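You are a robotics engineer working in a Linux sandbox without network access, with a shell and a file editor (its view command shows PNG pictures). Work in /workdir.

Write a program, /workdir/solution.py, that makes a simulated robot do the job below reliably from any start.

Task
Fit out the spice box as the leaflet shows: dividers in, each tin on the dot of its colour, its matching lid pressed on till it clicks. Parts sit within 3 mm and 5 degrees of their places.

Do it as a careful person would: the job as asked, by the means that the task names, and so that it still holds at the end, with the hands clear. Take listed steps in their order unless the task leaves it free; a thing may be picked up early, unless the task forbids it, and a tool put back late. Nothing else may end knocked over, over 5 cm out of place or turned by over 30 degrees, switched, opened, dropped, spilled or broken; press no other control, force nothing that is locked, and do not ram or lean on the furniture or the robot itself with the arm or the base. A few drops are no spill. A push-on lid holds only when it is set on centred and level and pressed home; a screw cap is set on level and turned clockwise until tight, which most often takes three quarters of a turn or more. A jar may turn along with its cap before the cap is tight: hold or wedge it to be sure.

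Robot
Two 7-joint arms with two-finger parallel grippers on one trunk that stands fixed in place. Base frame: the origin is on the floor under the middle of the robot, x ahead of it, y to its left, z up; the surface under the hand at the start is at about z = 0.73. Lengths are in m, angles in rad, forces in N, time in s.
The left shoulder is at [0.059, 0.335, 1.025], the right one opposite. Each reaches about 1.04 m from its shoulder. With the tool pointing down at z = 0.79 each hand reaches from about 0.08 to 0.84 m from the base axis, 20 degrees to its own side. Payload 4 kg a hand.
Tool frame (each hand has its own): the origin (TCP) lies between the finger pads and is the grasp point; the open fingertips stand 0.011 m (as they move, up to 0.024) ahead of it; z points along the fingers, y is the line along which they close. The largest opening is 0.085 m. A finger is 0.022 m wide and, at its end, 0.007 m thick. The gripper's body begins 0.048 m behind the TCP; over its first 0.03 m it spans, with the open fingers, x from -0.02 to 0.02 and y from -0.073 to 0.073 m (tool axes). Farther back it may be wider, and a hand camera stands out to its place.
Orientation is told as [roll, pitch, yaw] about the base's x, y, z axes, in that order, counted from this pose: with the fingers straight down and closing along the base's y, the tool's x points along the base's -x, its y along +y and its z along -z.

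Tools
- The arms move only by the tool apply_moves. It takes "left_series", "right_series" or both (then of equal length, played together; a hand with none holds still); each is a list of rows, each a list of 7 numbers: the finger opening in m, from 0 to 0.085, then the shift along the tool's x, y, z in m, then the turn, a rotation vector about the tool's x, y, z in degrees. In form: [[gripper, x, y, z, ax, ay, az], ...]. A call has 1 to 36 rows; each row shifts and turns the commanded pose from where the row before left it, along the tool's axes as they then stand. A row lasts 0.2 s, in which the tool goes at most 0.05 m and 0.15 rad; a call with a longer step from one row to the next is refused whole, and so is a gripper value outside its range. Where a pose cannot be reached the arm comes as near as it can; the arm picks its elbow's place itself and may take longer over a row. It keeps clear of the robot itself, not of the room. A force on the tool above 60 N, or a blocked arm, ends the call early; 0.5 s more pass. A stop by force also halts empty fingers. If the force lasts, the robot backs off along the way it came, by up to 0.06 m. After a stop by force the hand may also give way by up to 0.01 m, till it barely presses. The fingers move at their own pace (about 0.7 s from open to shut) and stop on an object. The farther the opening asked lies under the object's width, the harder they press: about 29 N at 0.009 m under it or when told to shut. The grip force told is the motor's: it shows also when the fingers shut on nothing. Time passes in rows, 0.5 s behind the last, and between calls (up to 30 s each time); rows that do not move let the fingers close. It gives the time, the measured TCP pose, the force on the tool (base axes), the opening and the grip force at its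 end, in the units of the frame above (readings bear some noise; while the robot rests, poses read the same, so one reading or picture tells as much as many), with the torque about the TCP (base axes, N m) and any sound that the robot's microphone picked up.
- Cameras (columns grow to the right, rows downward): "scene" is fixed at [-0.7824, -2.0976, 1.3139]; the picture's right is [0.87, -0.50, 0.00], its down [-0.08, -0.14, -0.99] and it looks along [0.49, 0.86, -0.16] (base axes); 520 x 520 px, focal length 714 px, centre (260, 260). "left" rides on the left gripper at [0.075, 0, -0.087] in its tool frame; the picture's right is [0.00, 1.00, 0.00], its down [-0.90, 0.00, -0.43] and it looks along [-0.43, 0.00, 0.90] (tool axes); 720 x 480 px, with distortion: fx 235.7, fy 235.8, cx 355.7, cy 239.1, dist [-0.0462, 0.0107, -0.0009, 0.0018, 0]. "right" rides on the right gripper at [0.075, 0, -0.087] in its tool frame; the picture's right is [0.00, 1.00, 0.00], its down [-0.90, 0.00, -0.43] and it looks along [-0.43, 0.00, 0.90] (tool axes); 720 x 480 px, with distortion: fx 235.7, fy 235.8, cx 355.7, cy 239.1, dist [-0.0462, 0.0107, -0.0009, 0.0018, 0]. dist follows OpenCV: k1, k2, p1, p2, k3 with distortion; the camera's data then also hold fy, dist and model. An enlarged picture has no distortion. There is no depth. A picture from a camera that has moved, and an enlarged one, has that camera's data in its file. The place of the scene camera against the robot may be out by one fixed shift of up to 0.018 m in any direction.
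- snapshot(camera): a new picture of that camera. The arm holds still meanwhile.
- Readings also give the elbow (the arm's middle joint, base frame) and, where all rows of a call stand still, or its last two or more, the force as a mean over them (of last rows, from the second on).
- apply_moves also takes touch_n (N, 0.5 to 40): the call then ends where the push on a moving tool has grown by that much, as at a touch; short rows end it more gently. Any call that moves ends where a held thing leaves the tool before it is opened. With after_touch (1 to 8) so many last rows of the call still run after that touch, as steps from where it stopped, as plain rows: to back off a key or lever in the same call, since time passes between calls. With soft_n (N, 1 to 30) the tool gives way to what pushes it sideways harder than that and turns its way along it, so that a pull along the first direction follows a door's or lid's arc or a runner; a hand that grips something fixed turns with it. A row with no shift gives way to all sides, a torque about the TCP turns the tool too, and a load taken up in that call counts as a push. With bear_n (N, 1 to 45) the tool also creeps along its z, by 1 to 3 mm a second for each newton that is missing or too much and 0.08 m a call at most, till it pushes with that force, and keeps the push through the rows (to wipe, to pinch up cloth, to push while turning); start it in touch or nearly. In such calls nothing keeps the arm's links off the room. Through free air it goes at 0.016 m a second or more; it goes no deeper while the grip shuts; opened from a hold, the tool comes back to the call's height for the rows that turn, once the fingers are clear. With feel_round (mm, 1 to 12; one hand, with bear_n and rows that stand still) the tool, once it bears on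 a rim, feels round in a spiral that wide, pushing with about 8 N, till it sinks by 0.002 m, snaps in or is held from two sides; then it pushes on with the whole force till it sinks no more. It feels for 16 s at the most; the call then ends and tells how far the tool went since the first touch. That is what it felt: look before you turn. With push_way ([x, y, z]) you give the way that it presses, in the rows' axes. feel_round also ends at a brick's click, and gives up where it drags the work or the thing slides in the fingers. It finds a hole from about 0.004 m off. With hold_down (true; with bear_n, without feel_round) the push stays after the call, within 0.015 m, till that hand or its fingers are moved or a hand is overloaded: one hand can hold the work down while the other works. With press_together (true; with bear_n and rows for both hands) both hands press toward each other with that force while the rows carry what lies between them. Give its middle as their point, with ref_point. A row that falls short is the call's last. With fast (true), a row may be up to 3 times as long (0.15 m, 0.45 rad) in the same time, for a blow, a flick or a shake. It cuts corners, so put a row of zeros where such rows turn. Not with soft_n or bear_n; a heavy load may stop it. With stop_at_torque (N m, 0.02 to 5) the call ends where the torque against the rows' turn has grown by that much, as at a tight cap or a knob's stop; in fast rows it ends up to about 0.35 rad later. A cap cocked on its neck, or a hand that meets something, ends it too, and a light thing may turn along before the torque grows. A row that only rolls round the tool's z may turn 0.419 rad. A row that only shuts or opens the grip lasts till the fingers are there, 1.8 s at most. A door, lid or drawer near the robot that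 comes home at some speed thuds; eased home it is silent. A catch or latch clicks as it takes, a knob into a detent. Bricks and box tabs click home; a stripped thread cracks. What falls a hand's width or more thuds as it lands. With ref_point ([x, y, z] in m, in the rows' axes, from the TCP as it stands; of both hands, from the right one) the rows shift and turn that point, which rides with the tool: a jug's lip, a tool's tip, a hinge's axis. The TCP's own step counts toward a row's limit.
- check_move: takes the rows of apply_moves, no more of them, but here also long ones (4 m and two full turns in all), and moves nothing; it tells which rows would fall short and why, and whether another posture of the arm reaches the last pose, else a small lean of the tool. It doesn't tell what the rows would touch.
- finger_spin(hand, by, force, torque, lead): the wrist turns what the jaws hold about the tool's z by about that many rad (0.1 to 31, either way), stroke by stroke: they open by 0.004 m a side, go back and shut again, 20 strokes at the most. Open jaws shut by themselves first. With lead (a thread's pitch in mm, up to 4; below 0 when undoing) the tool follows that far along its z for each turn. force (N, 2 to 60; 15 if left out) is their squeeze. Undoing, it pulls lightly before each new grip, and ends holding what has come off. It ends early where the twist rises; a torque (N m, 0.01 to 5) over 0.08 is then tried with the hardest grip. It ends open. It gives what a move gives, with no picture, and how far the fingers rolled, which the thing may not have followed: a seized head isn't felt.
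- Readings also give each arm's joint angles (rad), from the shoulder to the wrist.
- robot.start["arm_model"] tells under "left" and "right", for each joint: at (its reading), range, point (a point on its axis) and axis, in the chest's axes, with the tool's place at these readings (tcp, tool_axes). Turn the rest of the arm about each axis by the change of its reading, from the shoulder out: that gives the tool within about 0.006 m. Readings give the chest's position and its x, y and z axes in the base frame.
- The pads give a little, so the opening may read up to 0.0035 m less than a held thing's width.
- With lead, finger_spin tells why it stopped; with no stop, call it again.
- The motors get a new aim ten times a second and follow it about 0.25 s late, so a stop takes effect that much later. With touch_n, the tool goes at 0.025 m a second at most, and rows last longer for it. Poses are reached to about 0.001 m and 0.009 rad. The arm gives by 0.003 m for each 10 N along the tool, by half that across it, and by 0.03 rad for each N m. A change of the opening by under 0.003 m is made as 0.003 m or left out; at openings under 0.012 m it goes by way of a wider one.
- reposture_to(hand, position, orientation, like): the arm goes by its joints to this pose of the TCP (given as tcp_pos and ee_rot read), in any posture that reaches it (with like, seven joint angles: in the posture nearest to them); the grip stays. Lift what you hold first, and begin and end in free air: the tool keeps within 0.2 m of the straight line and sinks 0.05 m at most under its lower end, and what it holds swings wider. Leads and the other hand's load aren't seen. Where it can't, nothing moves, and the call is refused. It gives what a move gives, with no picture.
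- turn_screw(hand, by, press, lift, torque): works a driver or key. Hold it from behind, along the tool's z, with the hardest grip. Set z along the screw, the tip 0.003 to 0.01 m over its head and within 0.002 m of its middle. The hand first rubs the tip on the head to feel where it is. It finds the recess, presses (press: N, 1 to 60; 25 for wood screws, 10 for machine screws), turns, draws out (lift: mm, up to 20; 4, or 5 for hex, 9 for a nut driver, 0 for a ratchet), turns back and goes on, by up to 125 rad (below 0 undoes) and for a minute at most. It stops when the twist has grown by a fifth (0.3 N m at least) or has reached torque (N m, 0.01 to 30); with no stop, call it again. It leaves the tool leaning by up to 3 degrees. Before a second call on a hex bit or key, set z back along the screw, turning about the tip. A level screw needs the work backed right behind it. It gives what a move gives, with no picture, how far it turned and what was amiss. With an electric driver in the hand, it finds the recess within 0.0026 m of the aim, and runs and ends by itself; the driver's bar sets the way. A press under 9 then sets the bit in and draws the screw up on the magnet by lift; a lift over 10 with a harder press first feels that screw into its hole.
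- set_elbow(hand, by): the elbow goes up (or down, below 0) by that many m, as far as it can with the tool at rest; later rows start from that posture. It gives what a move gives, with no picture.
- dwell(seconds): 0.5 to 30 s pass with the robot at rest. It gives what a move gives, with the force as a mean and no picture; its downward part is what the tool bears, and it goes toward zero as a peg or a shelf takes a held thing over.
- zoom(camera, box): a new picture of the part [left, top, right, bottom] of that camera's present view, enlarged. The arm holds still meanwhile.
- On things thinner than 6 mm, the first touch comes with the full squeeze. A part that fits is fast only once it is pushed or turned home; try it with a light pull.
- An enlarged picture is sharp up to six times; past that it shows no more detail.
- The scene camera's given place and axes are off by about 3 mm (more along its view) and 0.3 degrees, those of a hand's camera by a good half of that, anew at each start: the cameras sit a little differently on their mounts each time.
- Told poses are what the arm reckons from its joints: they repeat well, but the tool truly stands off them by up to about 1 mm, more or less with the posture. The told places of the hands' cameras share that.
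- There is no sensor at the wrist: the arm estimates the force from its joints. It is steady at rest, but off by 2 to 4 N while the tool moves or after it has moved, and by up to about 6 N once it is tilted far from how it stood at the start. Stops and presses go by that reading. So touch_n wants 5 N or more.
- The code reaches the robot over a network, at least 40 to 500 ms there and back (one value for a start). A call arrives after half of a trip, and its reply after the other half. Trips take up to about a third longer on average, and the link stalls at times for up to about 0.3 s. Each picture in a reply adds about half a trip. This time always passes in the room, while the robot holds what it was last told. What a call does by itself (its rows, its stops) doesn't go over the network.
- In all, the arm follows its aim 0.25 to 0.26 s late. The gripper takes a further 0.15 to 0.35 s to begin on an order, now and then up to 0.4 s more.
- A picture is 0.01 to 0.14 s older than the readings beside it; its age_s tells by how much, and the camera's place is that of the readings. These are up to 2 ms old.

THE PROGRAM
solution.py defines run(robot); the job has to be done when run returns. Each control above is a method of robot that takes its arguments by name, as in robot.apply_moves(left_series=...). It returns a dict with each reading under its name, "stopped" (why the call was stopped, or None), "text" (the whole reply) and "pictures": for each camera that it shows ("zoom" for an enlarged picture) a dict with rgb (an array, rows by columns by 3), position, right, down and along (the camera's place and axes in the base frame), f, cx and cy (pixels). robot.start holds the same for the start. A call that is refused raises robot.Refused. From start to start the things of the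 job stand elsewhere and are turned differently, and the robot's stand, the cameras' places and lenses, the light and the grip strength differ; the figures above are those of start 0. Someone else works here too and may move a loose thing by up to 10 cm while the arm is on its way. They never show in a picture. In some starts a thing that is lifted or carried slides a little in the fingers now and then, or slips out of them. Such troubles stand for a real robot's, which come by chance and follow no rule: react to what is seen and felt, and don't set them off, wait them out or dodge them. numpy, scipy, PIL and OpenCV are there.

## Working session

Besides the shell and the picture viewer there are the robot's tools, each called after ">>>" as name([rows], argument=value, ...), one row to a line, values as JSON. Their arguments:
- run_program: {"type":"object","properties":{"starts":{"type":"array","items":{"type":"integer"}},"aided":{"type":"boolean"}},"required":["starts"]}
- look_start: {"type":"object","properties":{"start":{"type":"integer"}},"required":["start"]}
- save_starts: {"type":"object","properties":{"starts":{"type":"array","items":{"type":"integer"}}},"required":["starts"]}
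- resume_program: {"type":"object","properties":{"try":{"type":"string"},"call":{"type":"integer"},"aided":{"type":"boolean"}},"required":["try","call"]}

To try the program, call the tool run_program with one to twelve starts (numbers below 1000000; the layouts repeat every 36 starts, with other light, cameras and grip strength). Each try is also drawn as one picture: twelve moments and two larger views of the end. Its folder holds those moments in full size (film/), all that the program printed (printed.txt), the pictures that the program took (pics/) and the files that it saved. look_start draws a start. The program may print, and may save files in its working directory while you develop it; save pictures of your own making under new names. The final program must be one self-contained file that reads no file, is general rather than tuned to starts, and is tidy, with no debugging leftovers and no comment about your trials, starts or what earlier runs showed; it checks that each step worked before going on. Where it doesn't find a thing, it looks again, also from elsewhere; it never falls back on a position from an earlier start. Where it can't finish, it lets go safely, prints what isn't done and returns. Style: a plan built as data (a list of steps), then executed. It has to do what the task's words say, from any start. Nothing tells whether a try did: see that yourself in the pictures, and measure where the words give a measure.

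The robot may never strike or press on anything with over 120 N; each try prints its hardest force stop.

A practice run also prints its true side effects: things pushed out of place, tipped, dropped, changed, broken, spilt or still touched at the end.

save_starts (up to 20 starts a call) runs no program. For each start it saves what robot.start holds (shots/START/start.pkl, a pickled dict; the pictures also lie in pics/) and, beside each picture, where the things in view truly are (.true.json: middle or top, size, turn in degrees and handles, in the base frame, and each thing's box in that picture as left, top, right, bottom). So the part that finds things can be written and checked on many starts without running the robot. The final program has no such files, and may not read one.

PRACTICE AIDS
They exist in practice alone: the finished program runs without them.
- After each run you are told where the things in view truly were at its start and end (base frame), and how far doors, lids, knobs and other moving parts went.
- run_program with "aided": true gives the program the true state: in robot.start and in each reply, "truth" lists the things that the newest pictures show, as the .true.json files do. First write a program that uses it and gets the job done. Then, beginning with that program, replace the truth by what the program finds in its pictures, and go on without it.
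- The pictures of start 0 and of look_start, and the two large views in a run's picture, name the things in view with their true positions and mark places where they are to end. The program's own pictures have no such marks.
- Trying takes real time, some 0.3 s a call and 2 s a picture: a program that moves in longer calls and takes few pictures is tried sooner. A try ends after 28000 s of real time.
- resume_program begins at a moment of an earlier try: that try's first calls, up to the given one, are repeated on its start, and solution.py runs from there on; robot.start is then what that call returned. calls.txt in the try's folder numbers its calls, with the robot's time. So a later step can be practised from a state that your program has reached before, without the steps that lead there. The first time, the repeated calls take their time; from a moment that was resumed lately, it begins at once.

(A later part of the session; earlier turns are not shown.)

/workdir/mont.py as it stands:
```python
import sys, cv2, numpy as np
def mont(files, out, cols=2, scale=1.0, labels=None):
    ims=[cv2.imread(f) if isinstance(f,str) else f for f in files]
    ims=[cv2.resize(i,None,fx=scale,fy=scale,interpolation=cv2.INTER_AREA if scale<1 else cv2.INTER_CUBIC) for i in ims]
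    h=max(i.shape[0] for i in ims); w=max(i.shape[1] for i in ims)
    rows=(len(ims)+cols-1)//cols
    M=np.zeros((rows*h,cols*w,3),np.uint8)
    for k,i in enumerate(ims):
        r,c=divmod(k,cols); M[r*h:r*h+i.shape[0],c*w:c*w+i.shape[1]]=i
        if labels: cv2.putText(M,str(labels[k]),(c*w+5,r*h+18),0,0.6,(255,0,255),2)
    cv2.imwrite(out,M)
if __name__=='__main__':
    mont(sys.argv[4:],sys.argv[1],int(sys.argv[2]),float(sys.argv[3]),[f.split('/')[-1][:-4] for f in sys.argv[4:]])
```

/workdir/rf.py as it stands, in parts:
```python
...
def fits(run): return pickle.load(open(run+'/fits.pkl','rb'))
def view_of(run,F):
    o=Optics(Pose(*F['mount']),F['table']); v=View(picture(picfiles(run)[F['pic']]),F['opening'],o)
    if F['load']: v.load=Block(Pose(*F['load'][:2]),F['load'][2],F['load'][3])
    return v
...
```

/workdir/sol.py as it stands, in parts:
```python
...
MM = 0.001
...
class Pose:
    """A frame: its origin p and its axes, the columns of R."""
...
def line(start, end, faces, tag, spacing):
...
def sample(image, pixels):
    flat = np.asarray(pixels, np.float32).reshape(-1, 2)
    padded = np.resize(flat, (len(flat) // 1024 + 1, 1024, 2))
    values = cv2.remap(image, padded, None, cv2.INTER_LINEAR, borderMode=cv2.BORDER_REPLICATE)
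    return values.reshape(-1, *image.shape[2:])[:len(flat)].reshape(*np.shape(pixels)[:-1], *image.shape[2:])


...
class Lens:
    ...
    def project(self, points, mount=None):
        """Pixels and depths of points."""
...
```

```bash
cd /workdir && cat src/p5*.py
```

```text
# ---------------------------------------------------------------- the plan

@dataclass(frozen=True)
class Step:
    """A part, and where it goes in the frame of the box."""
    kind: str
    colour: str
    spot: tuple
    yaw: float = 0.0

    def __str__(self):
        return str(Thing(self.kind, Pose(), self.colour))

    def takes(self, thing):
        return (thing.kind, thing.colour) == (self.kind, self.colour)

    @property
    def tin(self):
        return Step("tin", self.colour, self.spot)

    @property
    def home(self):
        height = SIZES[self.kind][2]
        top = SIZES["tin"][2] + LID_ABOVE_TIN if self.kind == "lid" else height
        return Pose([*self.spot, BOX_FLOOR + top - height / 2], turn(yaw=self.yaw))


PLAN = [Step("long", "", (0, 0)),
        *(Step("short", "", (slot * CELL_PITCH, 0), math.pi / 2) for slot in (-1, 0, 1)),
        *(Step("tin", colour, tuple(dot)) for colour, dot in DOTS.items()),
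        *(Step("lid", colour, tuple(dot)) for colour, dot in DOTS.items())]

HOVER = 0.10                                        # the hand travels and looks from this far over its grasps
GRIP_DEPTH = {"long": 17 * MM, "short": 17 * MM, "tin": 20 * MM, "lid": 11.5 * MM}
# Where along a part the hand may grip, the best first: that puts a divider's end right under the camera.
GRIP_ALONG = {"long": (29, 87), "short": (-22, -42), "tin": (), "lid": ()}
GRIP_ALONG_FLAT = {"long": (29, 44, 14, 58, 72, 80, 87, 95, 104), "short": (30, 38, 46, 50, 54)}
GRIP_GAPS = {16 * MM: 0, 7 * MM: 12, 4 * MM: 26}    # how much wider than a part the fingers open, and what that costs
TOO_CROWDED = 70
RELEASE = 8 * MM
PARKING_AREA = (0.32, 0.66, -0.10, 0.78)
PITCHES = np.array([0, 6, -6, 12, -12, 18, -18, 24, -24, 30, -30, 36, -36, 42, -42]) * DEG
ROLLS = np.array([0, 3, -3, 6, -6, 9, -9, 12, -12, 16, -16]) * DEG


def above(pose):
    return pose.shifted(HOVER * UP)


def drawn_back(tool):
    return tool @ Pose([0, 0, -0.06])


def lies_flat(thing):
    return thing.kind in DIVIDERS and thing.pose.tilt > 45 * DEG


def alike_poses(kind, pose):
    """The poses in which a part is the same as in this one."""
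    return [Pose(pose.p, turn(yaw=yaw) @ pose.R) for yaw in np.arange(0, 360, 15 if kind in ROUND else 180) * DEG]


def nearest_alike(kind, pose, like):
    return min(alike_poses(kind, pose), key=lambda alike: abs(wrap(alike.yaw - like.yaw)))


@dataclass
class Grasp:
    cost: float
    tool: Pose
    width: float
    opening: float


class Table:
    """What stands where: the box with the parts fitted into it, the loose parts, and the rest."""

    def __init__(self):
        self.box, self.rack, self.clutter = None, None, None
        self.loose, self.fitted = [], {}
        self.snags = []                             # poses of the tool at which something went wrong

    def part(self, step):
        return Thing(step.kind, self.box.pose @ self.fitted[step], step.colour)

    def things(self, without=()):
        inside = [self.part(step) for step in self.fitted if step not in without]
        return [thing for thing in [self.box, self.rack, *inside, *self.loose] if thing and thing not in without]

    def missing(self, kind, load=None):
        """The colours of the parts of this kind that are neither in the box nor in the hand."""
        colours = [step.colour for step in PLAN if step.kind == kind and step not in self.fitted]
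        if load and load.kind == kind:
            colours.remove(load.colour)
        return colours

    def find_box(self, views):
        """Finds the box, either way round as its dots tell, or else as it was before; tells whether it is there."""
        before = self.box
        for pose in find_block(views, "box"):
            near = best_views(views, pose.p)
            either_way = [Thing("box", pose @ Pose(R=turn(yaw=yaw))) for yaw in (0, math.pi)]
            self.box = min(either_way, key=lambda box: (abs(wrap(box.pose.yaw - before.pose.yaw)) if self.fitted
                                                        else dot_misfit(near, box)))
            if any(fit([view], SHAPES["box"], self.box.pose, BOX_SPAN, self.things(self.loose), passes=3).sure()
                   for view in near):
                return True
        self.box = before
        return False

    def find(self, views, load):
        """Finds the loose parts afresh; tells whether all are there.  The next one may have fallen into its place."""
        self.loose = []
        self.box.pose = refined(views, "box", self.box.pose, self.things()).pose
        self.rack = next((Thing("rack", refined(views, "rack", pose).pose) for pose in find_block(views, "rack")), None)
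        for step in [step for step in PLAN if step not in self.fitted and not load][:1]:
            found = refined(views, step.kind, self.box.pose @ step.home, self.things())
            DEBUG.append(("inplace", found.pose.p, found.support(), found.support("top"), found.support("end")))
            if found.sure():
                self.fitted[step] = self.box.pose.inverse() @ found.pose
        for kind in ("lid", "tin"):
            self.loose += find_round(views, kind, self.missing(kind, load), self.things())
        for kind in DIVIDERS:
            self.loose += find_dividers(views, kind, len(self.missing(kind, load)), self.things())
        self.clutter = Clutter(views, self.things())
        return len(self.loose) + len(self.fitted) + bool(load) == len(PLAN)

    def crowding(self, points, blocks, roomy=7 * MM):
        """A cost for coming near other things; there is no going through the known ones."""
        gap = min([block.gap(points).min() for block in blocks] + [roomy])
        if gap < 0.8 * MM:
            return math.inf
        return (3 * (roomy - gap) + max(0, roomy + 6 * MM - self.clutter.gap(points).min())) / MM

    def blocks_near(self, point, without=()):
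        return [block for thing in self.things(without) for block in thing.blocks() if block.gap(point) < 0.2]

    def ranked(self, hand, grasps, without):
        """The grasps that the hand can reach and has room for, the best first."""
        grasps = [grasp for grasp in grasps if hand.reaches(grasp.tool, above(grasp.tool))]
        blocks = self.blocks_near(grasps[0].tool.p, without) if grasps else []
        for grasp in grasps:
            grasp.cost += self.crowding(grasp.tool(hand_outline(grasp.opening)), blocks)
            grasp.cost += 0.6 * hand.wrist_turn(grasp.tool) ** 2
            grasp.cost += 10 * sum(np.linalg.norm((snag.p - grasp.tool.p)[:2]) < 7 * MM
                                   and abs(wrap(snag.yaw - grasp.tool.yaw)) < 25 * DEG for snag in self.snags)
        return sorted((grasp for grasp in grasps if grasp.cost < math.inf), key=lambda grasp: grasp.cost)

    def grasp_at(self, thing, spin, along, roll, pitch):
        """The tool's pose with the pads on the top of a part, and the fingertips clear of what it rests in."""
        half = np.abs(turn(yaw=-thing.pose.yaw) @ thing.pose.R).round() @ SIZES[thing.kind] / 2
        depth, axes = min(GRIP_DEPTH[thing.kind], 2 * half[2]), tool_axes(spin, roll, pitch)
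        middle = thing.pose.p + turn(yaw=spin) @ [-along, 0, half[2] - depth / 2]
        tool = Pose(middle + axes[:, 2] * (depth / 2 - fingertip(2 * half[1])), axes)
        floor = max([TABLE_Z] + [thing.pose.p[2] + thing.body.half[2] for thing in (self.box, self.rack)
                                 if thing and thing.body.gap([*middle[:2], thing.pose.p[2]]) < -5 * MM])
        lowest = tool(hand_outline(2 * half[1]))[:, 2].min()
        return tool.shifted(max(0, floor + 1.8 * MM - lowest) * UP), 2 * half[1]

    def grasps(self, hand, thing, without):
        alongs, rank_cost = (GRIP_ALONG_FLAT[thing.kind], 1) if lies_flat(thing) else (GRIP_ALONG[thing.kind], 25)
        alongs = np.outer(alongs, [MM, -MM]).ravel() if alongs else [0]
        rolls = ROLLS if thing.kind in DIVIDERS and not lies_flat(thing) else [0]
        leans_tried = sorted(itertools.product(rolls, PITCHES), key=lambda lean: 2 * abs(lean[0]) + abs(lean[1]))
        grasps = []
        for pose, (rank, along) in itertools.product(alike_poses(thing.kind, thing.pose), enumerate(alongs)):
            for roll, pitch in leans_tried:
                tool, width = self.grasp_at(thing, pose.yaw, along, roll, pitch)
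                if hand.reaches(tool, above(tool)):
                    cost = (2 * abs(roll) + abs(pitch)) / DEG + rank_cost * rank
                    grasps += [Grasp(cost + extra, tool, width, width + gap) for gap, extra in GRIP_GAPS.items()]
                    break
        return self.ranked(hand, grasps, without)

    def next_to_take(self, hand, step):
        """The part for this step that is easiest to grip, or else a neighbour that is in its way."""
        def trouble(thing):
            return min((grasp.cost for grasp in self.grasps(hand, thing, [thing])), default=math.inf)

        parts = [thing for thing in self.loose if step.takes(thing)]
        if not parts:
            raise Lost(f"the {step} is nowhere in sight")
        troubles = {part: trouble(part) for part in parts}
        part = min(parts, key=lambda part: troubles[part] + 50 * lies_flat(part))
        outline = part.pose(SHAPES[part.kind].points)
        neighbours = [thing for thing in self.loose if thing is not part and thing.body.gap(outline).min() < 0.03]
        return min(neighbours, key=trouble) if neighbours and troubles[part] > TOO_CROWDED else part

    def free_places(self, thing, near):
        """Poses on the bare table, standing upright with room all round, the best first."""
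        points = grid(PARKING_AREA, 0.02, TABLE_Z + SIZES[thing.kind][2] / 2).reshape(-1, 3)
        reach = SIZES[thing.kind][0] / 2 - SIZES[thing.kind][1] / 2
        blocks, places = [block for other in self.things([thing]) for block in other.blocks()], []
        for yaw in np.arange(0, math.pi, math.pi if thing.kind in ROUND else math.pi / 8):
            spine = points[:, None] + np.linspace(-reach, reach, 13)[:, None] * turn(yaw=yaw)[:, 0]
            spine[..., 2] = TABLE_Z + 4 * MM
            gaps = np.min([block.gap(spine) for block in blocks] + [self.box.body.gap(spine), self.clutter.gap(spine)], axis=(0, 2))
            gaps -= SIZES[thing.kind][1] / 2
            costs = 8 * np.maximum(0.05 - gaps, 0) + 0.5 * np.linalg.norm(points - near, axis=1)
            places += [(cost, Pose(point, turn(yaw=yaw))) for cost, point, gap in zip(costs, points, gaps) if gap > 0.02]
        return [pose for _, pose in sorted(places, key=lambda place: place[0])]
```

```bash
cd /workdir && cat src/p6*.py; cat dbg.py rf.py ed.py build.sh
```

```text
# ---------------------------------------------------------------- the job

REST = {"left": Pose([0.40, 0.48, 1.02], tool_axes(-150 * DEG)), "right": Pose([0.30, -0.42, 1.08], tool_axes(-90 * DEG))}
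SURVEY_Z = 0.945
SURVEYS = [[(x, y, -90 * DEG) for row, y in enumerate((0.74, 0.52, 0.30, 0.08, -0.14))
            for x in (0.40, 0.58, 0.76)[::(-1) ** row]],
           [(x, y, -180 * DEG) for row, y in enumerate((-0.06, 0.14, 0.34, 0.54, 0.74))
            for x in (0.68, 0.52, 0.36)[::(-1) ** row]]]
MEETING = np.array([0.47, 0.04, 0.90])              # where the left hand passes a divider to the right
HANDS_APART = 58 * MM
SEATED = 3.5 * MM                                   # a part that stops higher than this above its place is caught
WELL_PLACED = 1.7 * MM
PRESS_LIMIT = 40
TRIES = 10


@dataclass
class Load:
    """A part in a hand.  Marks are its edges that the camera saw just after the grip, in the tool's frame."""
    hand: Hand
    thing: Thing
    width: float
    held: Pose
    marks: Edges = None
    ready: bool = False                             # it sits in the fingers as is needed to fit it

    def gripped(self):
        return abs(self.hand.opening - self.width + MM) < 3 * MM

    def body(self, margin=0.0):
        body = self.thing.body
        return Block(self.hand.pose @ self.held, body.half + margin, body.round)

    def foot(self):
        """The two ends of its underside, in the tool's frame."""
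        return self.held(SIZES[self.thing.kind] / 2 * [[1, 0, -1], [-1, 0, -1]])


def squared(held, kind):
    """The pose of a part in the tool's frame, once the pads have centred it and set it square to them."""
    if kind in ROUND:
        across = held.R.T @ [0, 1, 0]
        held = held @ Pose(R=turn(yaw=math.atan2(-across[0], across[1])))
    axis = held.R[:, np.argmax(np.abs(held.R[1]))]
    twist = Rotation.from_rotvec(np.cross(axis, [0, np.sign(axis[1]), 0])).as_matrix()
    return Pose(held.p * [1, 0, 1], twist @ held.R)


class Job:
    def __init__(self, robot):
        self.hand, self.helper = Hand(robot, "left"), Hand(robot, "right")
        self.table, self.load = Table(), None
        self.calibrated, self.lost, self.clicked = False, True, set()

    # ------------------------------------------------------------ looking

    def look(self, points=None):
        view = self.hand.look(points)
        view.load = self.load and self.load.body()
        return view

    def look_from(self, pose, points=None):
        self.hand.move(*self.hand.way_to(pose), rest=2)
        return self.look(points)

    def look_at_box(self, spin, height):
        box = self.table.box
        eye = np.r_[box.pose.p[:2], TABLE_Z + height]
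        return self.look_from(self.hand.leaning_out(eye - tool_axes(spin) @ CAMERA_IN_TOOL.p, spin), box.body.corners())

    def survey(self):
        """Looks the table over, and again from elsewhere if something isn't found."""
        table, views = self.table, []
        if not self.load or self.load.hand is self.hand:
            self.rest(self.helper)
        if not self.load:
            self.hand.grip = FULL_OPENING
        for stops in SURVEYS:
            views += [self.look_from(self.hand.leaning_out(np.array([x, y, SURVEY_Z]), spin)) for x, y, spin in stops]
            self.hand.optics.table = table_tint(views)
            if not table.find_box(views):
                continue
            self.calibrated = self.calibrated or calibrate(
                [self.look_at_box(spin * DEG, height) for spin, height in
                 ((-90, 0.21), (-180, 0.29), (-270, 0.21), (-225, 0.25))], table.box)
            self.lost = not self.calibrated
            if self.calibrated and table.find(views, self.load and self.load.thing):
                return
        if self.lost:
            raise Lost("the box is nowhere in sight")

    def locate(self, thing, without=(), shift=8 * MM, view=None):
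        """Finds a thing again where it is thought to be, in this view or in a new, enlarged one."""
        view = view or self.look(Block(thing.pose, thing.body.half + shift, thing.body.round).corners())
        span = level_span(thing.pose, shift, shift, 0 if thing.kind in ROUND else shift / SIZES[thing.kind][0])
        found = fit([view], SHAPES[thing.kind], thing.pose, span, self.table.things(without), passes=3)
        if not found.sure():
            raise Lost(f"the {thing} is not where it was")
        thing.pose = found.pose
        return view

    def locate_fitted(self, step, view=None):
        """Finds the box, and a part in it; a lid and its tin go together."""
        table = self.table
        view = self.locate(table.box, view=view)
        thing = table.part(step)
        self.locate(thing, [step], 5 * MM, view)
        table.fitted[step] = table.box.pose.inverse() @ thing.pose
        if step.kind == "lid":
            table.fitted[step.tin].p[:2] = table.fitted[step].p[:2]

    # ------------------------------------------------------------ taking and holding

    @staticmethod
    def first_within_reach(hand, grasps):
        return next((grasp for grasp in grasps[:8] if hand.can_follow(*hand.way_to(above(grasp.tool)), grasp.tool)), None)

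    def grip(self, thing, without):
        """Brings the fingers down round a part, sees that it is still there, and closes them."""
        hand = self.hand
        grasp = self.first_within_reach(hand, self.table.grasps(hand, thing, without))
        if not grasp:
            raise Lost(f"there is no room to grip the {thing}")
        hand.grip = grasp.opening
        hand.move(*hand.way_to(above(grasp.tool)), rest=2)
        planned = thing.pose.inverse() @ grasp.tool
        self.locate(thing, without)
        tool = thing.pose @ planned
        hand.settle(tool.shifted(0.055 * UP), hand_outline(hand.grip)[:20], MM)
        if hand.lower(tool.p[2], step=5 * MM) > 2 * MM or abs(hand.opening - hand.grip) > 3 * MM:
            raise Setback(f"the fingers met something on their way down to the {thing}")
        self.locate(thing, without, 3 * MM)
        hand.set_grip(grasp.width - 12 * MM)
        load = Load(hand, thing, grasp.width, squared(hand.pose.inverse() @ thing.pose, thing.kind))
        if not load.gripped():
            hand.set_grip(grasp.opening)
            raise Lost(f"the fingers did not close on the {thing}")
        return load

    def take(self, thing):
        """Grips a loose part and lifts it."""
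        self.load = load = self.grip(thing, [thing])
        self.table.loose.remove(thing)
        if not lies_flat(thing):
            view = self.hand.look(load.body(5 * MM).corners())
            shown = fit([view], SHAPES[thing.kind], view.tool @ load.held, (1.5 * MM, MM, MM, 0, 0.4 * DEG, 0))
            load.marks = height_marks(view, DETAILS[thing.kind], shown.pose).moved(view.tool.inverse())
            load.ready = shown.sure()
        self.hand.lift(15 * MM, step=5 * MM)
        self.hand.lift(HOVER - 15 * MM)

    def check_load(self):
        """Sees that the part still sits in the fingers as it did, and gives the view."""
        load = self.load
        if not load.gripped():
            raise Lost(f"the {load.thing} has slipped out of the fingers")
        view = self.hand.look(load.body(5 * MM).corners())
        hits = Profiles(view, load.marks, view.tool, MM).hits(0.4 * MM) if len(load.marks.tags) > 2 else [1]
        DEBUG.append(("marks", np.zeros(3), len(hits), np.mean(hits)))
        if np.mean(hits) < 0.5:
            load.ready = False
            raise Setback(f"the {load.thing} has slid in the fingers")
        return view

    def hand_over(self):
        """Passes a divider that was taken lying flat to the right hand, which takes it by its faces."""
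        hand, helper, load = self.hand, self.helper, self.load
        along = load.held.inverse().p[0]
        _, width, height = SIZES[load.thing.kind]
        grip = [along - math.copysign(HANDS_APART, along), 0, height / 2 - GRIP_DEPTH[load.thing.kind] + fingertip(width)]
        for yaw, way, spin in itertools.product(np.array([0, 25, -25, 45, -45]) * DEG, (0, math.pi), (0, math.pi)):
            pose = Pose(MEETING, turn(45 * DEG, 0, yaw) @ turn(yaw=way))
            giving, held = pose @ load.held.inverse(), Pose(grip, tool_axes(spin)).inverse()
            taking = pose @ held.inverse()
            if (giving.R[2, 2] < 0 and hand.reaches(giving) and helper.reaches(taking, drawn_back(taking))
                    and hand.can_follow(*hand.way_to(giving))
                    and helper.can_follow(*helper.way_to(drawn_back(taking)))):
                break
        else:
            raise Setback(f"the hands cannot meet to stand up the {load.thing}")
        hand.move(*hand.way_to(giving), rest=2)
        taking = hand.pose @ load.held @ held.inverse()
        helper.grip = width + 22 * MM
        helper.move(*helper.way_to(drawn_back(taking)), rest=2)
        helper.move(taking, step=5 * MM, touch_n=8)
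        helper.set_grip(0)
        taken = Load(helper, load.thing, width, held)
        if not taken.gripped():
            raise Setback(f"the right hand did not close on the {load.thing}")
        self.load = taken
        hand.set_grip(load.width + 2 * RELEASE)
        hand.move(drawn_back(hand.goal), step=0.02)
        self.rest(hand)

    # ------------------------------------------------------------ putting down

    def placing(self, load, target):
        """The best of the tool's poses that put the load at this pose, or at one like it."""
        hand = load.hand
        grasps = [Grasp(0.3 * abs(hand.stance(tool)[3] - hand.stance(hand.goal)[3]), tool, load.width, load.width + RELEASE)
                  for tool in (pose @ load.held.inverse() for pose in alike_poses(load.thing.kind, target))]
        grasp = self.first_within_reach(hand, self.table.ranked(hand, grasps, ()))
        return grasp and grasp.tool

    def let_go(self, load):
        load.hand.set_grip(load.width + RELEASE)
        self.load = None
        load.hand.lift(0.025, step=8 * MM)
        load.hand.lift(HOVER - 0.025, rest=1)

    def rest(self, hand):
        rest = REST[hand.side]
        if np.linalg.norm(hand.goal.p - rest.p) > MM:
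            hand.move(Pose([*hand.goal.p[:2], max(hand.goal.p[2], 0.97)], hand.goal.R))
            hand.move(*hand.way_to(rest))

    def park(self):
        """Stands the load on a free place of the table, where the left hand can take it afresh."""
        load, hand = self.load, self.load.hand
        for place in self.table.free_places(load.thing, hand.goal.p)[:600]:
            tool = self.hand.reaches(Pose(place.p + 0.13 * UP, tool_axes(math.pi))) and self.placing(load, place)
            if tool:
                break
        else:
            raise Setback(f"there is no free place for the {load.thing}")
        hand.move(*hand.way_to(above(tool)), tool.shifted(0.07 * UP), rest=1)
        if hand.lower(tool.p[2] - 5 * MM, step=3 * MM) > 0.03 or not load.gripped():
            raise Lost(f"the {load.thing} could not be set down")
        load.thing.pose = tool @ load.held
        self.table.loose.append(load.thing)
        self.let_go(load)
        self.rest(self.helper)

    def target(self, step):
        """Where the part must go: a lid on its tin, the rest at their places in the box."""
        table = self.table
        home = step.home
        if step.kind == "lid":
            home.p = np.r_[table.fitted[step.tin].p[:2], home.p[2] + LID_SNAP]
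        return nearest_alike(step.kind, table.box.pose @ home, self.load.body().pose)

    def set_in(self, step):
        """Sets the load into its place and lets it go."""
        hand, load, table = self.hand, self.load, self.table
        tool = self.placing(load, self.target(step))
        if not tool:
            load.ready = False
            raise Setback(f"the {step} needs another grip")
        hand.move(*hand.way_to(above(tool)), rest=2)
        if step.kind == "lid":
            self.locate_fitted(step.tin)
        else:
            self.locate(table.box)
        mouth = (10 * MM if step.kind == "lid" else SIZES["long"][2]) * UP      # how far above its place it enters
        hand.move((self.target(step) @ load.held.inverse()).shifted(mouth + (SETTLING + 6 * MM) * UP), rest=2)
        view = self.check_load()
        if step.kind in DIVIDERS:
            shown = fit([view], SHAPES[step.kind], load.body().pose, (1.5 * MM, MM, MM, 0, 0, 0.4 * DEG))
            offset = load.body().pose.inverse() @ shown.pose
            load.held = load.held @ Pose(offset.p * [1, 1, 0], offset.R)
            view.load = load.body()
            self.locate(table.box, shift=2 * MM, view=view)
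        target = self.target(step)
        tool = target @ load.held.inverse()
        entry = tool.shifted(mouth)
        if step.kind in DIVIDERS:
            hand.settle(entry, load.foot(), 0)
            hand.lower(entry.p[2] - 1.5 * MM, step=2 * MM)
            hand.wiggle(1.5 * MM)
        else:
            hand.settle(entry.shifted(3 * MM * UP), load.foot(), 0.45 * MM)
        for radius in (2.5 * MM, 4 * MM, 0):
            if hand.lower(tool.p[2] - 4 * MM, step=2.5 * MM) < 4 * MM + SEATED and load.gripped():
                table.fitted[step] = table.box.pose.inverse() @ target
                return self.let_go(load)
            if not radius or hand.pose.p[2] < entry.p[2] - 6 * MM:
                break
            hand.wiggle(radius)
        load.ready = False
        raise Setback(f"the {step} does not go into its place")

    def press(self, step):
        """Presses on the middle of a lid with the shut fingertips until it clicks."""
        hand, table = self.hand, self.table
        tip, top = np.array([[0, 0, fingertip(0)]]), table.part(step).pose([0, 0, SIZES["lid"][2] / 2])
        touching = Pose(top + fingertip(0) * UP, tool_axes(tool_angles(hand.goal)[0]))
        hand.grip = 0.0
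        hand.move(touching.shifted(0.05 * UP), rest=3)
        hand.settle(touching.shifted(4 * MM * UP), tip, 1.2 * MM)
        free_force = hand.force[2]
        hand.lower(touching.p[2] - 4 * MM, step=2 * MM, touch=5)
        start, spot = hand.goal, hand.pose(tip[0])
        inward = -turn(yaw=hand.bearing(top))[:, 0]
        for _ in range(14):
            if "snap" in hand.sounds or hand.force[2] - free_force > PRESS_LIMIT:
                break
            drift = (hand.pose(tip[0]) - spot) * [1, 1, 0]
            hand.move(hand.goal.shifted(3.5 * MM * (0.14 * inward - UP) - drift), rest=2)
        if "snap" in hand.sounds:
            self.clicked.add(step)
            table.fitted[step].p[2] = step.home.p[2]
        hand.move(start, start.shifted(3 * MM * UP), step=4 * MM)
        hand.grip = FULL_OPENING / 2
        hand.move(start.shifted(0.085 * UP), rest=1)
        if step not in self.clicked:
            table.loose.append(table.part(step))
            del table.fitted[step]
            raise Setback(f"the {step} did not click")

    def shift(self, step):
        """Moves a tin, or a tin by its lid, onto the middle of its dot."""
        hand, table = self.hand, self.table
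        load = self.grip(table.part(step), [step, step.tin])
        tool = hand.pose.shifted(((table.box.pose @ step.home).p - load.body().pose.p) * [1, 1, 0])
        try:
            hand.lift(SETTLING + 3 * MM, step=4 * MM)
            hand.settle(tool.shifted(3 * MM * UP), load.foot(), 0.4 * MM)
            hand.lower(tool.p[2] - 3 * MM, step=2 * MM, touch=5)
        finally:
            self.let_go(load)
        table.fitted[step].p[:2] = step.spot

    # ------------------------------------------------------------ the steps

    def fetch(self, step):
        """Gets the part for a step into the left hand, upright and held in a known way."""
        for _ in range(5):
            load = self.load
            if load and load.ready and step.takes(load.thing):
                return
            if load and load.hand is self.hand and lies_flat(load.thing):
                self.hand_over()
            if self.load:
                self.park()
            self.take(self.table.next_to_take(self.hand, step))
        raise Setback(f"the {step} does not sit well in the fingers")

    def check(self, step):
        """Looks at a fitted part, and sets a tin right that is off its dot."""
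        hand, table = self.hand, self.table
        for _ in range(4):
            spot = table.part(step).pose.p[:2]
            if np.linalg.norm(hand.pose.p[:2] - spot) > 0.04:
                spin = (-135, -190, -100, -225)[len(table.snags) % 4] * DEG
                hand.move(*hand.way_to(Pose([*spot, TABLE_Z + 0.19], tool_axes(spin))), rest=2)
            self.locate_fitted(step)
            if step.kind in DIVIDERS or np.linalg.norm(table.fitted[step].p[:2] - step.spot) < WELL_PLACED:
                return
            self.shift(step)
        raise Setback(f"the {step} does not stay on its dot")

    def fit_part(self, step):
        if step not in self.table.fitted:
            self.fetch(step)
            self.hand.sounds = ""
            self.set_in(step)
        if step.kind == "lid" and step not in self.clicked:
            self.press(step)
        self.check(step)

    def back_off(self):
        """Gets both hands into free air, and forgets a load that is no longer gripped."""
        helper, holder = self.helper, self.load and self.load.hand
        if holder is not helper and np.linalg.norm(helper.pose.p - REST["right"].p) > 0.02:
            helper.set_grip(0.03)
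            helper.move(drawn_back(helper.goal), step=0.02)
            self.rest(helper)
        for hand in (helper, self.hand):
            if hand.pose.p[2] < TABLE_Z + 0.18:
                hand.play(hand.goal.shifted(0.03 * UP), step=8 * MM)
                hand.play(Pose([*hand.goal.p[:2], TABLE_Z + 0.19], hand.goal.R))
        if holder:
            holder.play(rest=3)
            if not self.load.gripped():
                self.load, self.lost = None, True
                self.rest(helper)

    def carry_out(self, action, step):
        for attempt in range(TRIES):
            try:
                if attempt:
                    self.back_off()
                if self.lost:
                    self.survey()
                action(step)
                return True
            except Setback as setback:
                print(f"{step}: {setback}")
                self.table.snags.append(self.hand.goal)
                self.lost |= isinstance(setback, Lost)
        return False

    def withdraw(self):
        """Puts down what is still held, and takes the hands clear."""
        for action in (self.back_off, lambda: self.load and self.park(), lambda: self.rest(self.hand)):
            try:
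                action()
            except Setback as setback:
                print(setback)

    def run(self):
        agenda = [(self.fit_part, step) for step in PLAN] + [(self.check, step) for step in PLAN if step.kind == "lid"]
        for number, (action, step) in enumerate(agenda):
            if not self.carry_out(action, step):
                print("Not done:", ", ".join(map(str, PLAN[number:] or [step])))
                break
        self.withdraw()


def run(robot):
    Job(robot).run()
# ---- development log
import pickle, time, sys
np.set_printoptions(precision=2, suppress=True, linewidth=200)
LOG=open('log.txt','w'); CALLS=[0]; CLOCK=[0]; PICS=[0]
def log(*a): print(f'[{CALLS[0]} {CLOCK[0]:.0f}s]',*a,file=LOG,flush=True)
class Spy:
    def __init__(s,r): s.r=r; s.start=r.start; s.Refused=r.Refused
    def __getattr__(s,n):
        f=getattr(s.r,n)
        def call(**k):
            d=f(**k); CALLS[0]+=1; CLOCK[0]=d.get('clock',CLOCK[0]); PICS[0]+=len(d.get('pictures') or {})
            news=[l for l in d['text'].split('\n') if not l.startswith(('left_','right_','chest','clock')) and 'joints allow' not in l and 'every row' not in l and 'changed by as much' not in l and 'touch' not in l]
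            if news and n not in('zoom','snapshot'): log('   NEWS',n,str(news)[:260])
            if d.get('truth') and d.get('pictures'): spy_truth(d)
            return d
        return call
JOB=[None]; SEEN={}; TRUTH=[]
def spy_truth(d):
    j=JOB[0]; T=d['truth']; T=T if isinstance(T,list) else sum(T.values(),[])
    TRUTH.append((PICS[0]-1,T))
    held=None
    if j and j.load:
        P=j.load.body().pose; c=[t for t in T if j.load.thing.kind in t['name']]
        if c:
            held=min(c,key=lambda t:np.linalg.norm(t['centre']-P.p))
            if np.linalg.norm(held['centre']-P.p)>.045: held=None
            else: log(f'      TRUE held {held["name"]} off(tool) {j.hand.pose.R.T@(held["centre"]-P.p)*1000} tilt {held["tilt"]}/{P.tilt/DEG:.1f} yaw {held["yaw"]}/{P.yaw/DEG:.1f}')
    for t in T:
        if 'divider' in t['name']: continue
        o=SEEN.get(t['name']); SEEN[t['name']]=None if t is held else t
        if o and t is not held and (np.linalg.norm(np.subtract(o['centre'],t['centre']))>.0016 or o['tilt']!=t['tilt']): log(f'      TRUE MOVED {t["name"]} {o["centre"]}->{t["centre"]} tilt {t["tilt"]} yaw {o["yaw"]}->{t["yaw"]}')
def pp(P): return f'{P.p*1000} rpy{Rotation.from_matrix(P.R).as_euler("xyz",degrees=True)}'
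def wrapm(cls,name,before=None,after=None):
    f=getattr(cls,name)
    def g(self,*a,**k):
        st=before(self,*a,**k) if before else None
        try: r=f(self,*a,**k)
        except Setback as e:
            if name in('fit_part','survey','back_off') or (name=='check' and sys._getframe(1).f_code.co_name=='carry_out'): log('SETBACK',type(e).__name__,e)
            raise
        if after: after(self,r,st,*a,**k)
        return r
    setattr(cls,name,g)
_fit=fit
def fit(views,edges,pose,span,others=(),passes=2):
    r=_fit(views,edges,pose,span,others,passes)
    who=sys._getframe(1).f_code.co_name
    if len(views)==1 and not who.startswith('find'):
        e=pose.inverse()@r.pose; kind=min(SHAPES,key=lambda k:np.abs(np.abs(SHAPES[k].points).max(0)-np.abs(edges.points).max(0)).sum())
        log(f'   fit {who} {kind} pic{PICS[0]-1} d={e.p*1000} r={Rotation.from_matrix(e.R).as_rotvec(degrees=True)} sup={r.support():.2f} top={r.support("top"):.2f} end={r.support("end"):.2f} n={sum(len(p.pixels) for p in r.profiles)}')
        FITS.append(dict(pic=PICS[0]-1,who=who,kind=kind,pose=(pose.p,pose.R),out=(r.pose.p,r.pose.R),span=span,opening=views[0].opening,others=[(t.kind,t.pose.p,t.pose.R,t.colour) for t in others],
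            load=views[0].load and (views[0].load.pose.p,views[0].load.pose.R,views[0].load.half,views[0].load.round),mount=(views[0].optics.mount.p,views[0].optics.mount.R),table=views[0].optics.table))
    return r
FITS=[]
def _found(s,r,st,views,load):
    log('found',r,len(s.loose),'box',pp(s.box.pose),'mount',pp(views[0].optics.mount),'table',views[0].optics.table)
    log('   ',' '.join(f'{t.colour[:3]}{t.kind[0]}{"F" if t.pose.tilt>.7 else ""}({t.pose.p[0]*1000:.0f},{t.pose.p[1]*1000:.0f})' for t in s.loose))
    for d in DEBUG: print('      cand',d[0],np.round(d[1]*1000),np.hstack(d[2:]),file=LOG)
    DEBUG.clear()
wrapm(Table,'find',after=_found)
wrapm(Job,'survey',before=lambda s:log('survey from pic',PICS[0]))
wrapm(Job,'fit_part',before=lambda s,step:log('==',step))
_fw=Job.first_within_reach
def _fw2(h,g):
    r=_fw(h,g)
    if g: log('   choice',h.side,len(g),r and f'cost {r.cost:.1f} at {r.tool.p*1000} ang {tool_angles(r.tool)/DEG} open {r.opening*1000:.0f}')
    return r
Job.first_within_reach=staticmethod(_fw2)
wrapm(Job,'locate_fitted',after=lambda s,r,st,step,*a:sys._getframe(2).f_code.co_name=='check' and log(f'   MISPLACED {step} {np.linalg.norm((s.table.fitted[step].p-step.home.p)[:2])*1000:.2f}',(s.table.fitted[step].p-step.home.p)*1000))
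wrapm(Job,'park',before=lambda s:log('   park',s.load.thing))
wrapm(Job,'hand_over',before=lambda s:log('   hand_over',s.load.thing))
wrapm(Job,'shift',before=lambda s,step:log('   shift',step))
wrapm(Job,'check'); wrapm(Job,'back_off')
wrapm(Hand,'wiggle',before=lambda s,r:log('   wiggle',r))
_cl=Job.check_load
def _cl2(s):
    try: return _cl(s)
    finally:
        for d in DEBUG: log('   marks',d[2],f'{d[3]:.2f}','pic',PICS[0]-1)
        DEBUG.clear()
Job.check_load=_cl2
wrapm(Hand,'lower',after=lambda s,r,st,h,**k:log(f'   lower to {h*1000:.0f} left={r*1000:.1f} went={(st[2]-s.pose.p[2])*1000:.1f} drift={(s.pose.p-st)[:2]*1000} F={s.force} w={s.opening*1000:.1f}/{s.grip*1000:.1f}'),before=lambda s,*a,**k:s.pose.p.copy())
wrapm(Hand,'settle',before=lambda s,*a:CALLS[0],after=lambda s,r,st,t,pts,tol:log(f'   settle n={CALLS[0]-st} err={np.linalg.norm((t(pts)-s.pose(pts))[:,:2],axis=1).max()*1000:.2f} dz={(s.pose.p-t.p)[2]*1000:.1f}'))
wrapm(Hand,'set_grip',after=lambda s,r,st,o:log(f'   grip {o*1000:.0f} -> {s.opening*1000:.1f}'))
def _mv(s,r,st,*a,**k):
    if sys._getframe(2).f_code.co_name=='press' and k.get('rest')==2: log('      press tip',s.pose([0,0,fingertip(0)])*1000,'F',s.force)
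wrapm(Hand,'move',after=_mv)
def run(robot):
    t0=time.time()
    try: JOB[0]=Job(Spy(robot)); JOB[0].run()
    finally: log('end; real',round(time.time()-t0),'pics',PICS[0]); pickle.dump(FITS,open('fits.pkl','wb')); pickle.dump(TRUTH,open('truth.pkl','wb'))
# replay helper: python3 rf.py RUNDIR out.png pic[:k] ...
import sys,glob,json,pickle,os
os.environ['OMP_NUM_THREADS']='1'
import numpy as np,cv2
from sol import *
from mont import mont
np.set_printoptions(precision=2,suppress=True,linewidth=200)
def picfiles(run): return [f for f in sorted(glob.glob(run+'/pics/*.png'),key=lambda f:(int(os.path.basename(f).split('_')[0]),f)) if not os.path.basename(f).startswith('000_')]
def picture(f):
    d=json.load(open(f[:-4]+'.json')); d={k:(np.array(v) if isinstance(v,list) else v) for k,v in d.items()}
    d['rgb']=cv2.imread(f)[...,::-1].copy(); return d
def fits(run): return pickle.load(open(run+'/fits.pkl','rb'))
def view_of(run,F):
    o=Optics(Pose(*F['mount']),F['table']); v=View(picture(picfiles(run)[F['pic']]),F['opening'],o)
    if F['load']: v.load=Block(Pose(*F['load'][:2]),F['load'][2],F['load'][3])
    return v
def others_of(F): return [Thing(k,Pose(p,R),c) for k,p,R,c in F['others']]
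def draw(im,v,edges,pose,col,blocks=()):
    pr=Profiles(v,edges,pose,MM,blocks)
    for u in pr.pixels: cv2.circle(im,(int(u[0]*16),int(u[1]*16)),24,col,-1,cv2.LINE_AA,4)
if __name__=='__main__':
    run=sys.argv[1]; FF=fits(run); ims=[]
    for a in sys.argv[3:]:
        n,*k=map(int,a.split(':')); F=[f for f in FF if f['pic']==n][k[0] if k else -1]
        v=view_of(run,F); im=v.data['rgb'][...,::-1].copy(); bl=[b for t in others_of(F) for b in t.blocks()]
        draw(im,v,SHAPES[F['kind']],Pose(*F['pose']),(255,0,255),bl); draw(im,v,SHAPES[F['kind']],Pose(*F['out']),(0,255,0),bl); ims.append(im)
    mont(ims,sys.argv[2],2 if len(ims)<5 else 3,1.0 if len(ims)<5 else 0.8,sys.argv[3:])
def sub(f,a,b):
    f='/workdir/'+({'1':'src/p1_geometry.py','2':'src/p2_vision.py','3':'src/p3_scene.py','4':'src/p4_arm.py','5':'src/p5_plan.py','6':'src/p6_job.py'}.get(str(f),f))
    s=open(f).read(); assert s.count(a)==1,(f,a,s.count(a)); open(f,'w').write(s.replace(a,b))
def between(f,a,z,b):
    f='/workdir/'+({'1':'src/p1_geometry.py','2':'src/p2_vision.py','3':'src/p3_scene.py','4':'src/p4_arm.py','5':'src/p5_plan.py','6':'src/p6_job.py'}.get(str(f),f))
    s=open(f).read(); assert s.count(a)==1,(f,a,s.count(a)); i=s.index(a); j=s.index(z,i) if z else len(s); open(f,'w').write(s[:i]+b+s[j:])
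#!/bin/bash
# build.sh [extra file]  -> solution.py ; sol.py (for offline imports)
cd /workdir
python3 - "$@" <<'P'
import sys,glob
parts=[open(f).read().rstrip('\n') for f in sorted(glob.glob('src/p*.py'))]
text='\n\n\n'.join(parts)+'\n'
open('sol.py','w').write(text)
for f in sys.argv[1:]: text+='\n\n'+open(f).read()
open('solution.py','w').write(text)
P
```

```bash
cd /workdir && ./build.sh dbg.py && grep -n "fit .* box" runs/024_start5/log.txt | awk '{print $1,$2,$4,$6,$7,$8,$9,$10,$11,$12,$13,$14,$15,$16,$17,$18,$19,$20,$21}' | tail -62 | head -45; python3 rf.py runs/024_start5 view/a.png 136:0 142:0 144:0 190:0
```

```text
6:[42 63s] calibrate pic20 d=[-1.63 -3.11 -5.75] r=[ 0. 0. -0.4] sup=1.00 top=1.00 end=0.00 n=334    
46:[55 97s] locate pic24 d=[0.22 0.12 0. ] r=[0. 0. 0.01] sup=1.00 top=0.99 end=1.00 n=259    
50:[57 99s] locate pic25 d=[-0.22 -0.03 0. ] r=[ 0. 0. -0.] sup=1.00 top=1.00 end=1.00 n=228   
56:[78 126s] locate pic26 d=[0.03 0.13 0. ] r=[0. 0. 0.02] sup=1.00 top=1.00 end=0.97 n=304    
70:[91 145s] locate pic30 d=[ 0.14 -0.36 0. ] r=[0. 0. 0.01] sup=1.00 top=0.99 end=1.00 n=403   
74:[93 146s] locate pic31 d=[-0.12 -0.21 0. ] r=[ 0. 0. -0.02] sup=1.00 top=1.00 end=1.00 n=321   
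80:[114 173s] locate pic32 d=[-0.01 0.31 0. ] r=[0. 0. 0.02] sup=1.00 top=0.99 end=1.00 n=430    
94:[128 192s] locate pic36 d=[-0.27 -0.11 0. ] r=[ 0. 0. -0.] sup=0.99 top=1.00 end=1.00 n=393   
98:[130 194s] locate pic37 d=[ 0.07 -0.31 0. ] r=[ 0. 0. -0.01] sup=1.00 top=1.00 end=1.00 n=326  
104:[151 221s] locate pic38 d=[0.03 0.3 0. ] r=[0. 0. 0.01] sup=0.99 top=1.00 end=1.00 n=414    
118:[164 240s] locate pic42 d=[-0.13 -0.07 0. ] r=[ 0. 0. -0.01] sup=0.99 top=1.00 end=1.00 n=357   
122:[166 242s] locate pic43 d=[-0.1 -0.12 0. ] r=[0. 0. 0.] sup=1.00 top=1.00 end=1.00 n=257    
128:[187 269s] locate pic44 d=[ 0.21 -0.13 0. ] r=[ 0. 0. -0.01] sup=0.99 top=1.00 end=1.00 n=383  
142:[201 286s] locate pic48 d=[ 0.03 -0.31 0. ] r=[ 0. 0. -0.06] sup=1.00 top=1.00 end=1.00 n=263  
148:[216 306s] locate pic50 d=[-0.03 0.5 0. ] r=[0. 0. 0.15] sup=0.99 top=0.97 end=1.00 n=289    
162:[229 323s] locate pic54 d=[-0.06 0.06 0. ] r=[ 0. 0. -0.02] sup=0.99 top=0.96 end=1.00 n=209   
168:[239 338s] locate pic56 d=[0.1 0.52 0. ] r=[ 0. 0. -0.05] sup=0.99 top=0.97 end=1.00 n=249   
180:[279 394s] <genexpr> pic73 d=[ 0.8 0.49 -0.12] r=[ 0. 0. -0.44] sup=0.96 top=0.98 end=0.96 n=362   
209:[292 424s] locate pic77 d=[0.13 0.14 0. ] r=[0. 0. 0.08] sup=0.96 top=0.94 end=1.00 n=224    
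215:[301 438s] locate pic79 d=[ 0.02 -0.37 0. ] r=[0. 0. 0.09] sup=0.96 top=0.94 end=1.00 n=256   
229:[315 456s] locate pic83 d=[0.06 0.48 0. ] r=[0. 0. 0.01] sup=0.93 top=0.93 end=0.77 n=134    
235:[326 472s] locate pic85 d=[ 0.11 -0.07 0. ] r=[ 0. 0. -0.03] sup=0.94 top=0.93 end=0.85 n=170  
249:[339 488s] locate pic89 d=[-0.09 -0.31 0. ] r=[ 0. 0. -0.13] sup=0.99 top=1.00 end=1.00 n=243   
268:[363 521s] locate pic94 d=[-0.43 -0.07 0. ] r=[0. 0. 0.03] sup=0.93 top=1.00 end=1.00 n=189    
274:[372 535s] locate pic96 d=[ 0.09 -0.03 0. ] r=[0. 0. 0.03] sup=0.96 top=0.97 end=1.00 n=174   
290:[418 593s] <genexpr> pic114 d=[ 0.9 0.67 -0.25] r=[ 0. 0. -0.4] sup=0.98 top=0.99 end=0.97 n=249   
316:[431 622s] locate pic118 d=[-0.23 -0.09 0. ] r=[ 0. 0. -0.03] sup=1.00 top=1.00 end=1.00 n=220   
322:[440 636s] locate pic120 d=[0.25 0.08 0. ] r=[0. 0. 0.06] sup=1.00 top=1.00 end=1.00 n=212    
336:[454 653s] locate pic124 d=[ 0.12 -0.13 0. ] r=[ 0. 0. -0.04] sup=1.00 top=1.00 end=1.00 n=162  
342:[465 669s] locate pic126 d=[-0.04 -0.1 0. ] r=[0. 0. 0.02] sup=1.00 top=1.00 end=1.00 n=161    
356:[479 687s] locate pic130 d=[0.54 0.13 0. ] r=[0. 0. 0.03] sup=1.00 top=1.00 end=1.00 n=67    
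362:[488 701s] locate pic132 d=[0.07 0.1 0. ] r=[0. 0. 0.03] sup=0.99 top=0.98 end=0.99 n=90    
374:[502 722s] locate pic136 d=[-1.05 3.29 0. ] r=[ 0. 0. -0.02] sup=0.77 top=0.72 end=0.88 n=83   
387:[522 750s] locate pic138 d=[ 0.14 -3.55 0. ] r=[ 0. 0. -0.03] sup=0.94 top=0.95 end=0.92 n=107  
401:[535 766s] locate pic142 d=[0.56 2.88 0. ] r=[0. 0. 0.06] sup=0.72 top=0.62 end=0.95 n=96    
415:[553 792s] locate pic144 d=[-0.09 -2.53 0. ] r=[ 0. 0. -0.01] sup=0.95 top=0.93 end=0.97 n=130   
429:[566 810s] locate pic148 d=[-0.2 3.09 0. ] r=[ 0. 0. -0.03] sup=0.77 top=0.68 end=0.93 n=90   
443:[588 840s] locate pic150 d=[ 0.02 -3.11 0. ] r=[0. 0. 0.07] sup=0.94 top=0.93 end=1.00 n=123   
456:[604 860s] locate pic153 d=[ 0.09 -0.08 0. ] r=[0. 0. 0.01] sup=0.98 top=0.98 end=1.00 n=109   
470:[617 877s] locate pic157 d=[-0.57 3.04 0. ] r=[ 0. 0. -0.18] sup=0.71 top=0.65 end=0.94 n=84   
484:[641 909s] locate pic159 d=[ 0.33 -0.01 0. ] r=[0. 0. 0.05] sup=0.72 top=0.61 end=1.00 n=108   
499:[658 930s] locate pic162 d=[ 0.24 -2.92 0. ] r=[0. 0. 0.04] sup=0.93 top=0.91 end=0.97 n=123   
514:[672 952s] locate pic165 d=[-0.28 0.15 0. ] r=[0. 0. 0.08] sup=0.95 top=0.97 end=0.88 n=105    
526:[686 971s] locate pic169 d=[-0.12 -0.33 0. ] r=[ 0. 0. -0.13] sup=1.00 top=1.00 end=1.00 n=104   
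538:[703 996s] locate pic171 d=[-0.17 0.24 0. ] r=[ 0. 0. -0.] sup=1.00 top=1.00 end=1.00 n=108   
```

View /workdir/view/a.png

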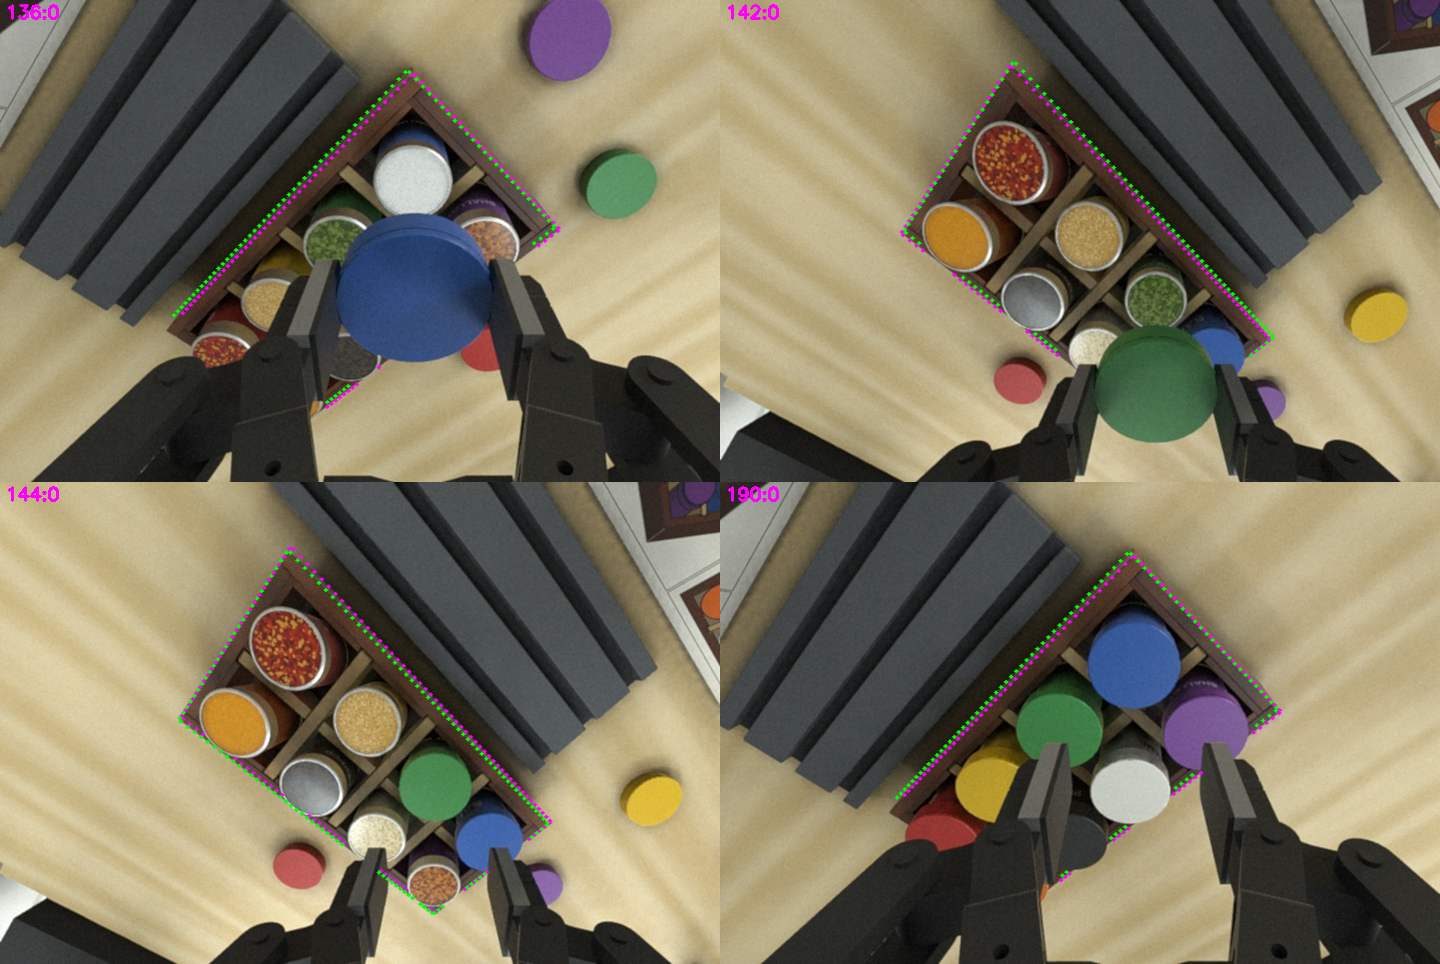

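```bash
cd /workdir && cat > t21.py <<'E'
from rf import *
run='runs/024_start5'; FF=fits(run); ims=[]
for n in (136,144):
    F=[f for f in FF if f['pic']==n][0]; v=view_of(run,F)
    box=Pose(*FF[[f['pic'] for f in FF].index(132)]['out'])
    # rectified top view at rim height
    xs=np.arange(-135,135,.2)*MM; ys=np.arange(90,-80,-.2)*MM
    P=box(np.stack(np.broadcast_arrays(xs[None,:],ys[:,None],24*MM),-1))
    im=sample(v.data['rgb'],v.project(P)[0]).astype(float)
    im=(255*(im/255)**.55).astype(np.uint8)[...,::-1].copy()
    for y in (66,59,54): 
        r=int((90-y)/.2); cv2.line(im,(0,r),(60,r),(0,255,0),1); cv2.line(im,(1290,r),(1350,r),(0,255,0),1)
    ims.append(im[:520])
cv2.imwrite('view/a.png',np.vstack(ims))
E
python3 t21.py
```

```text
(no output)
```

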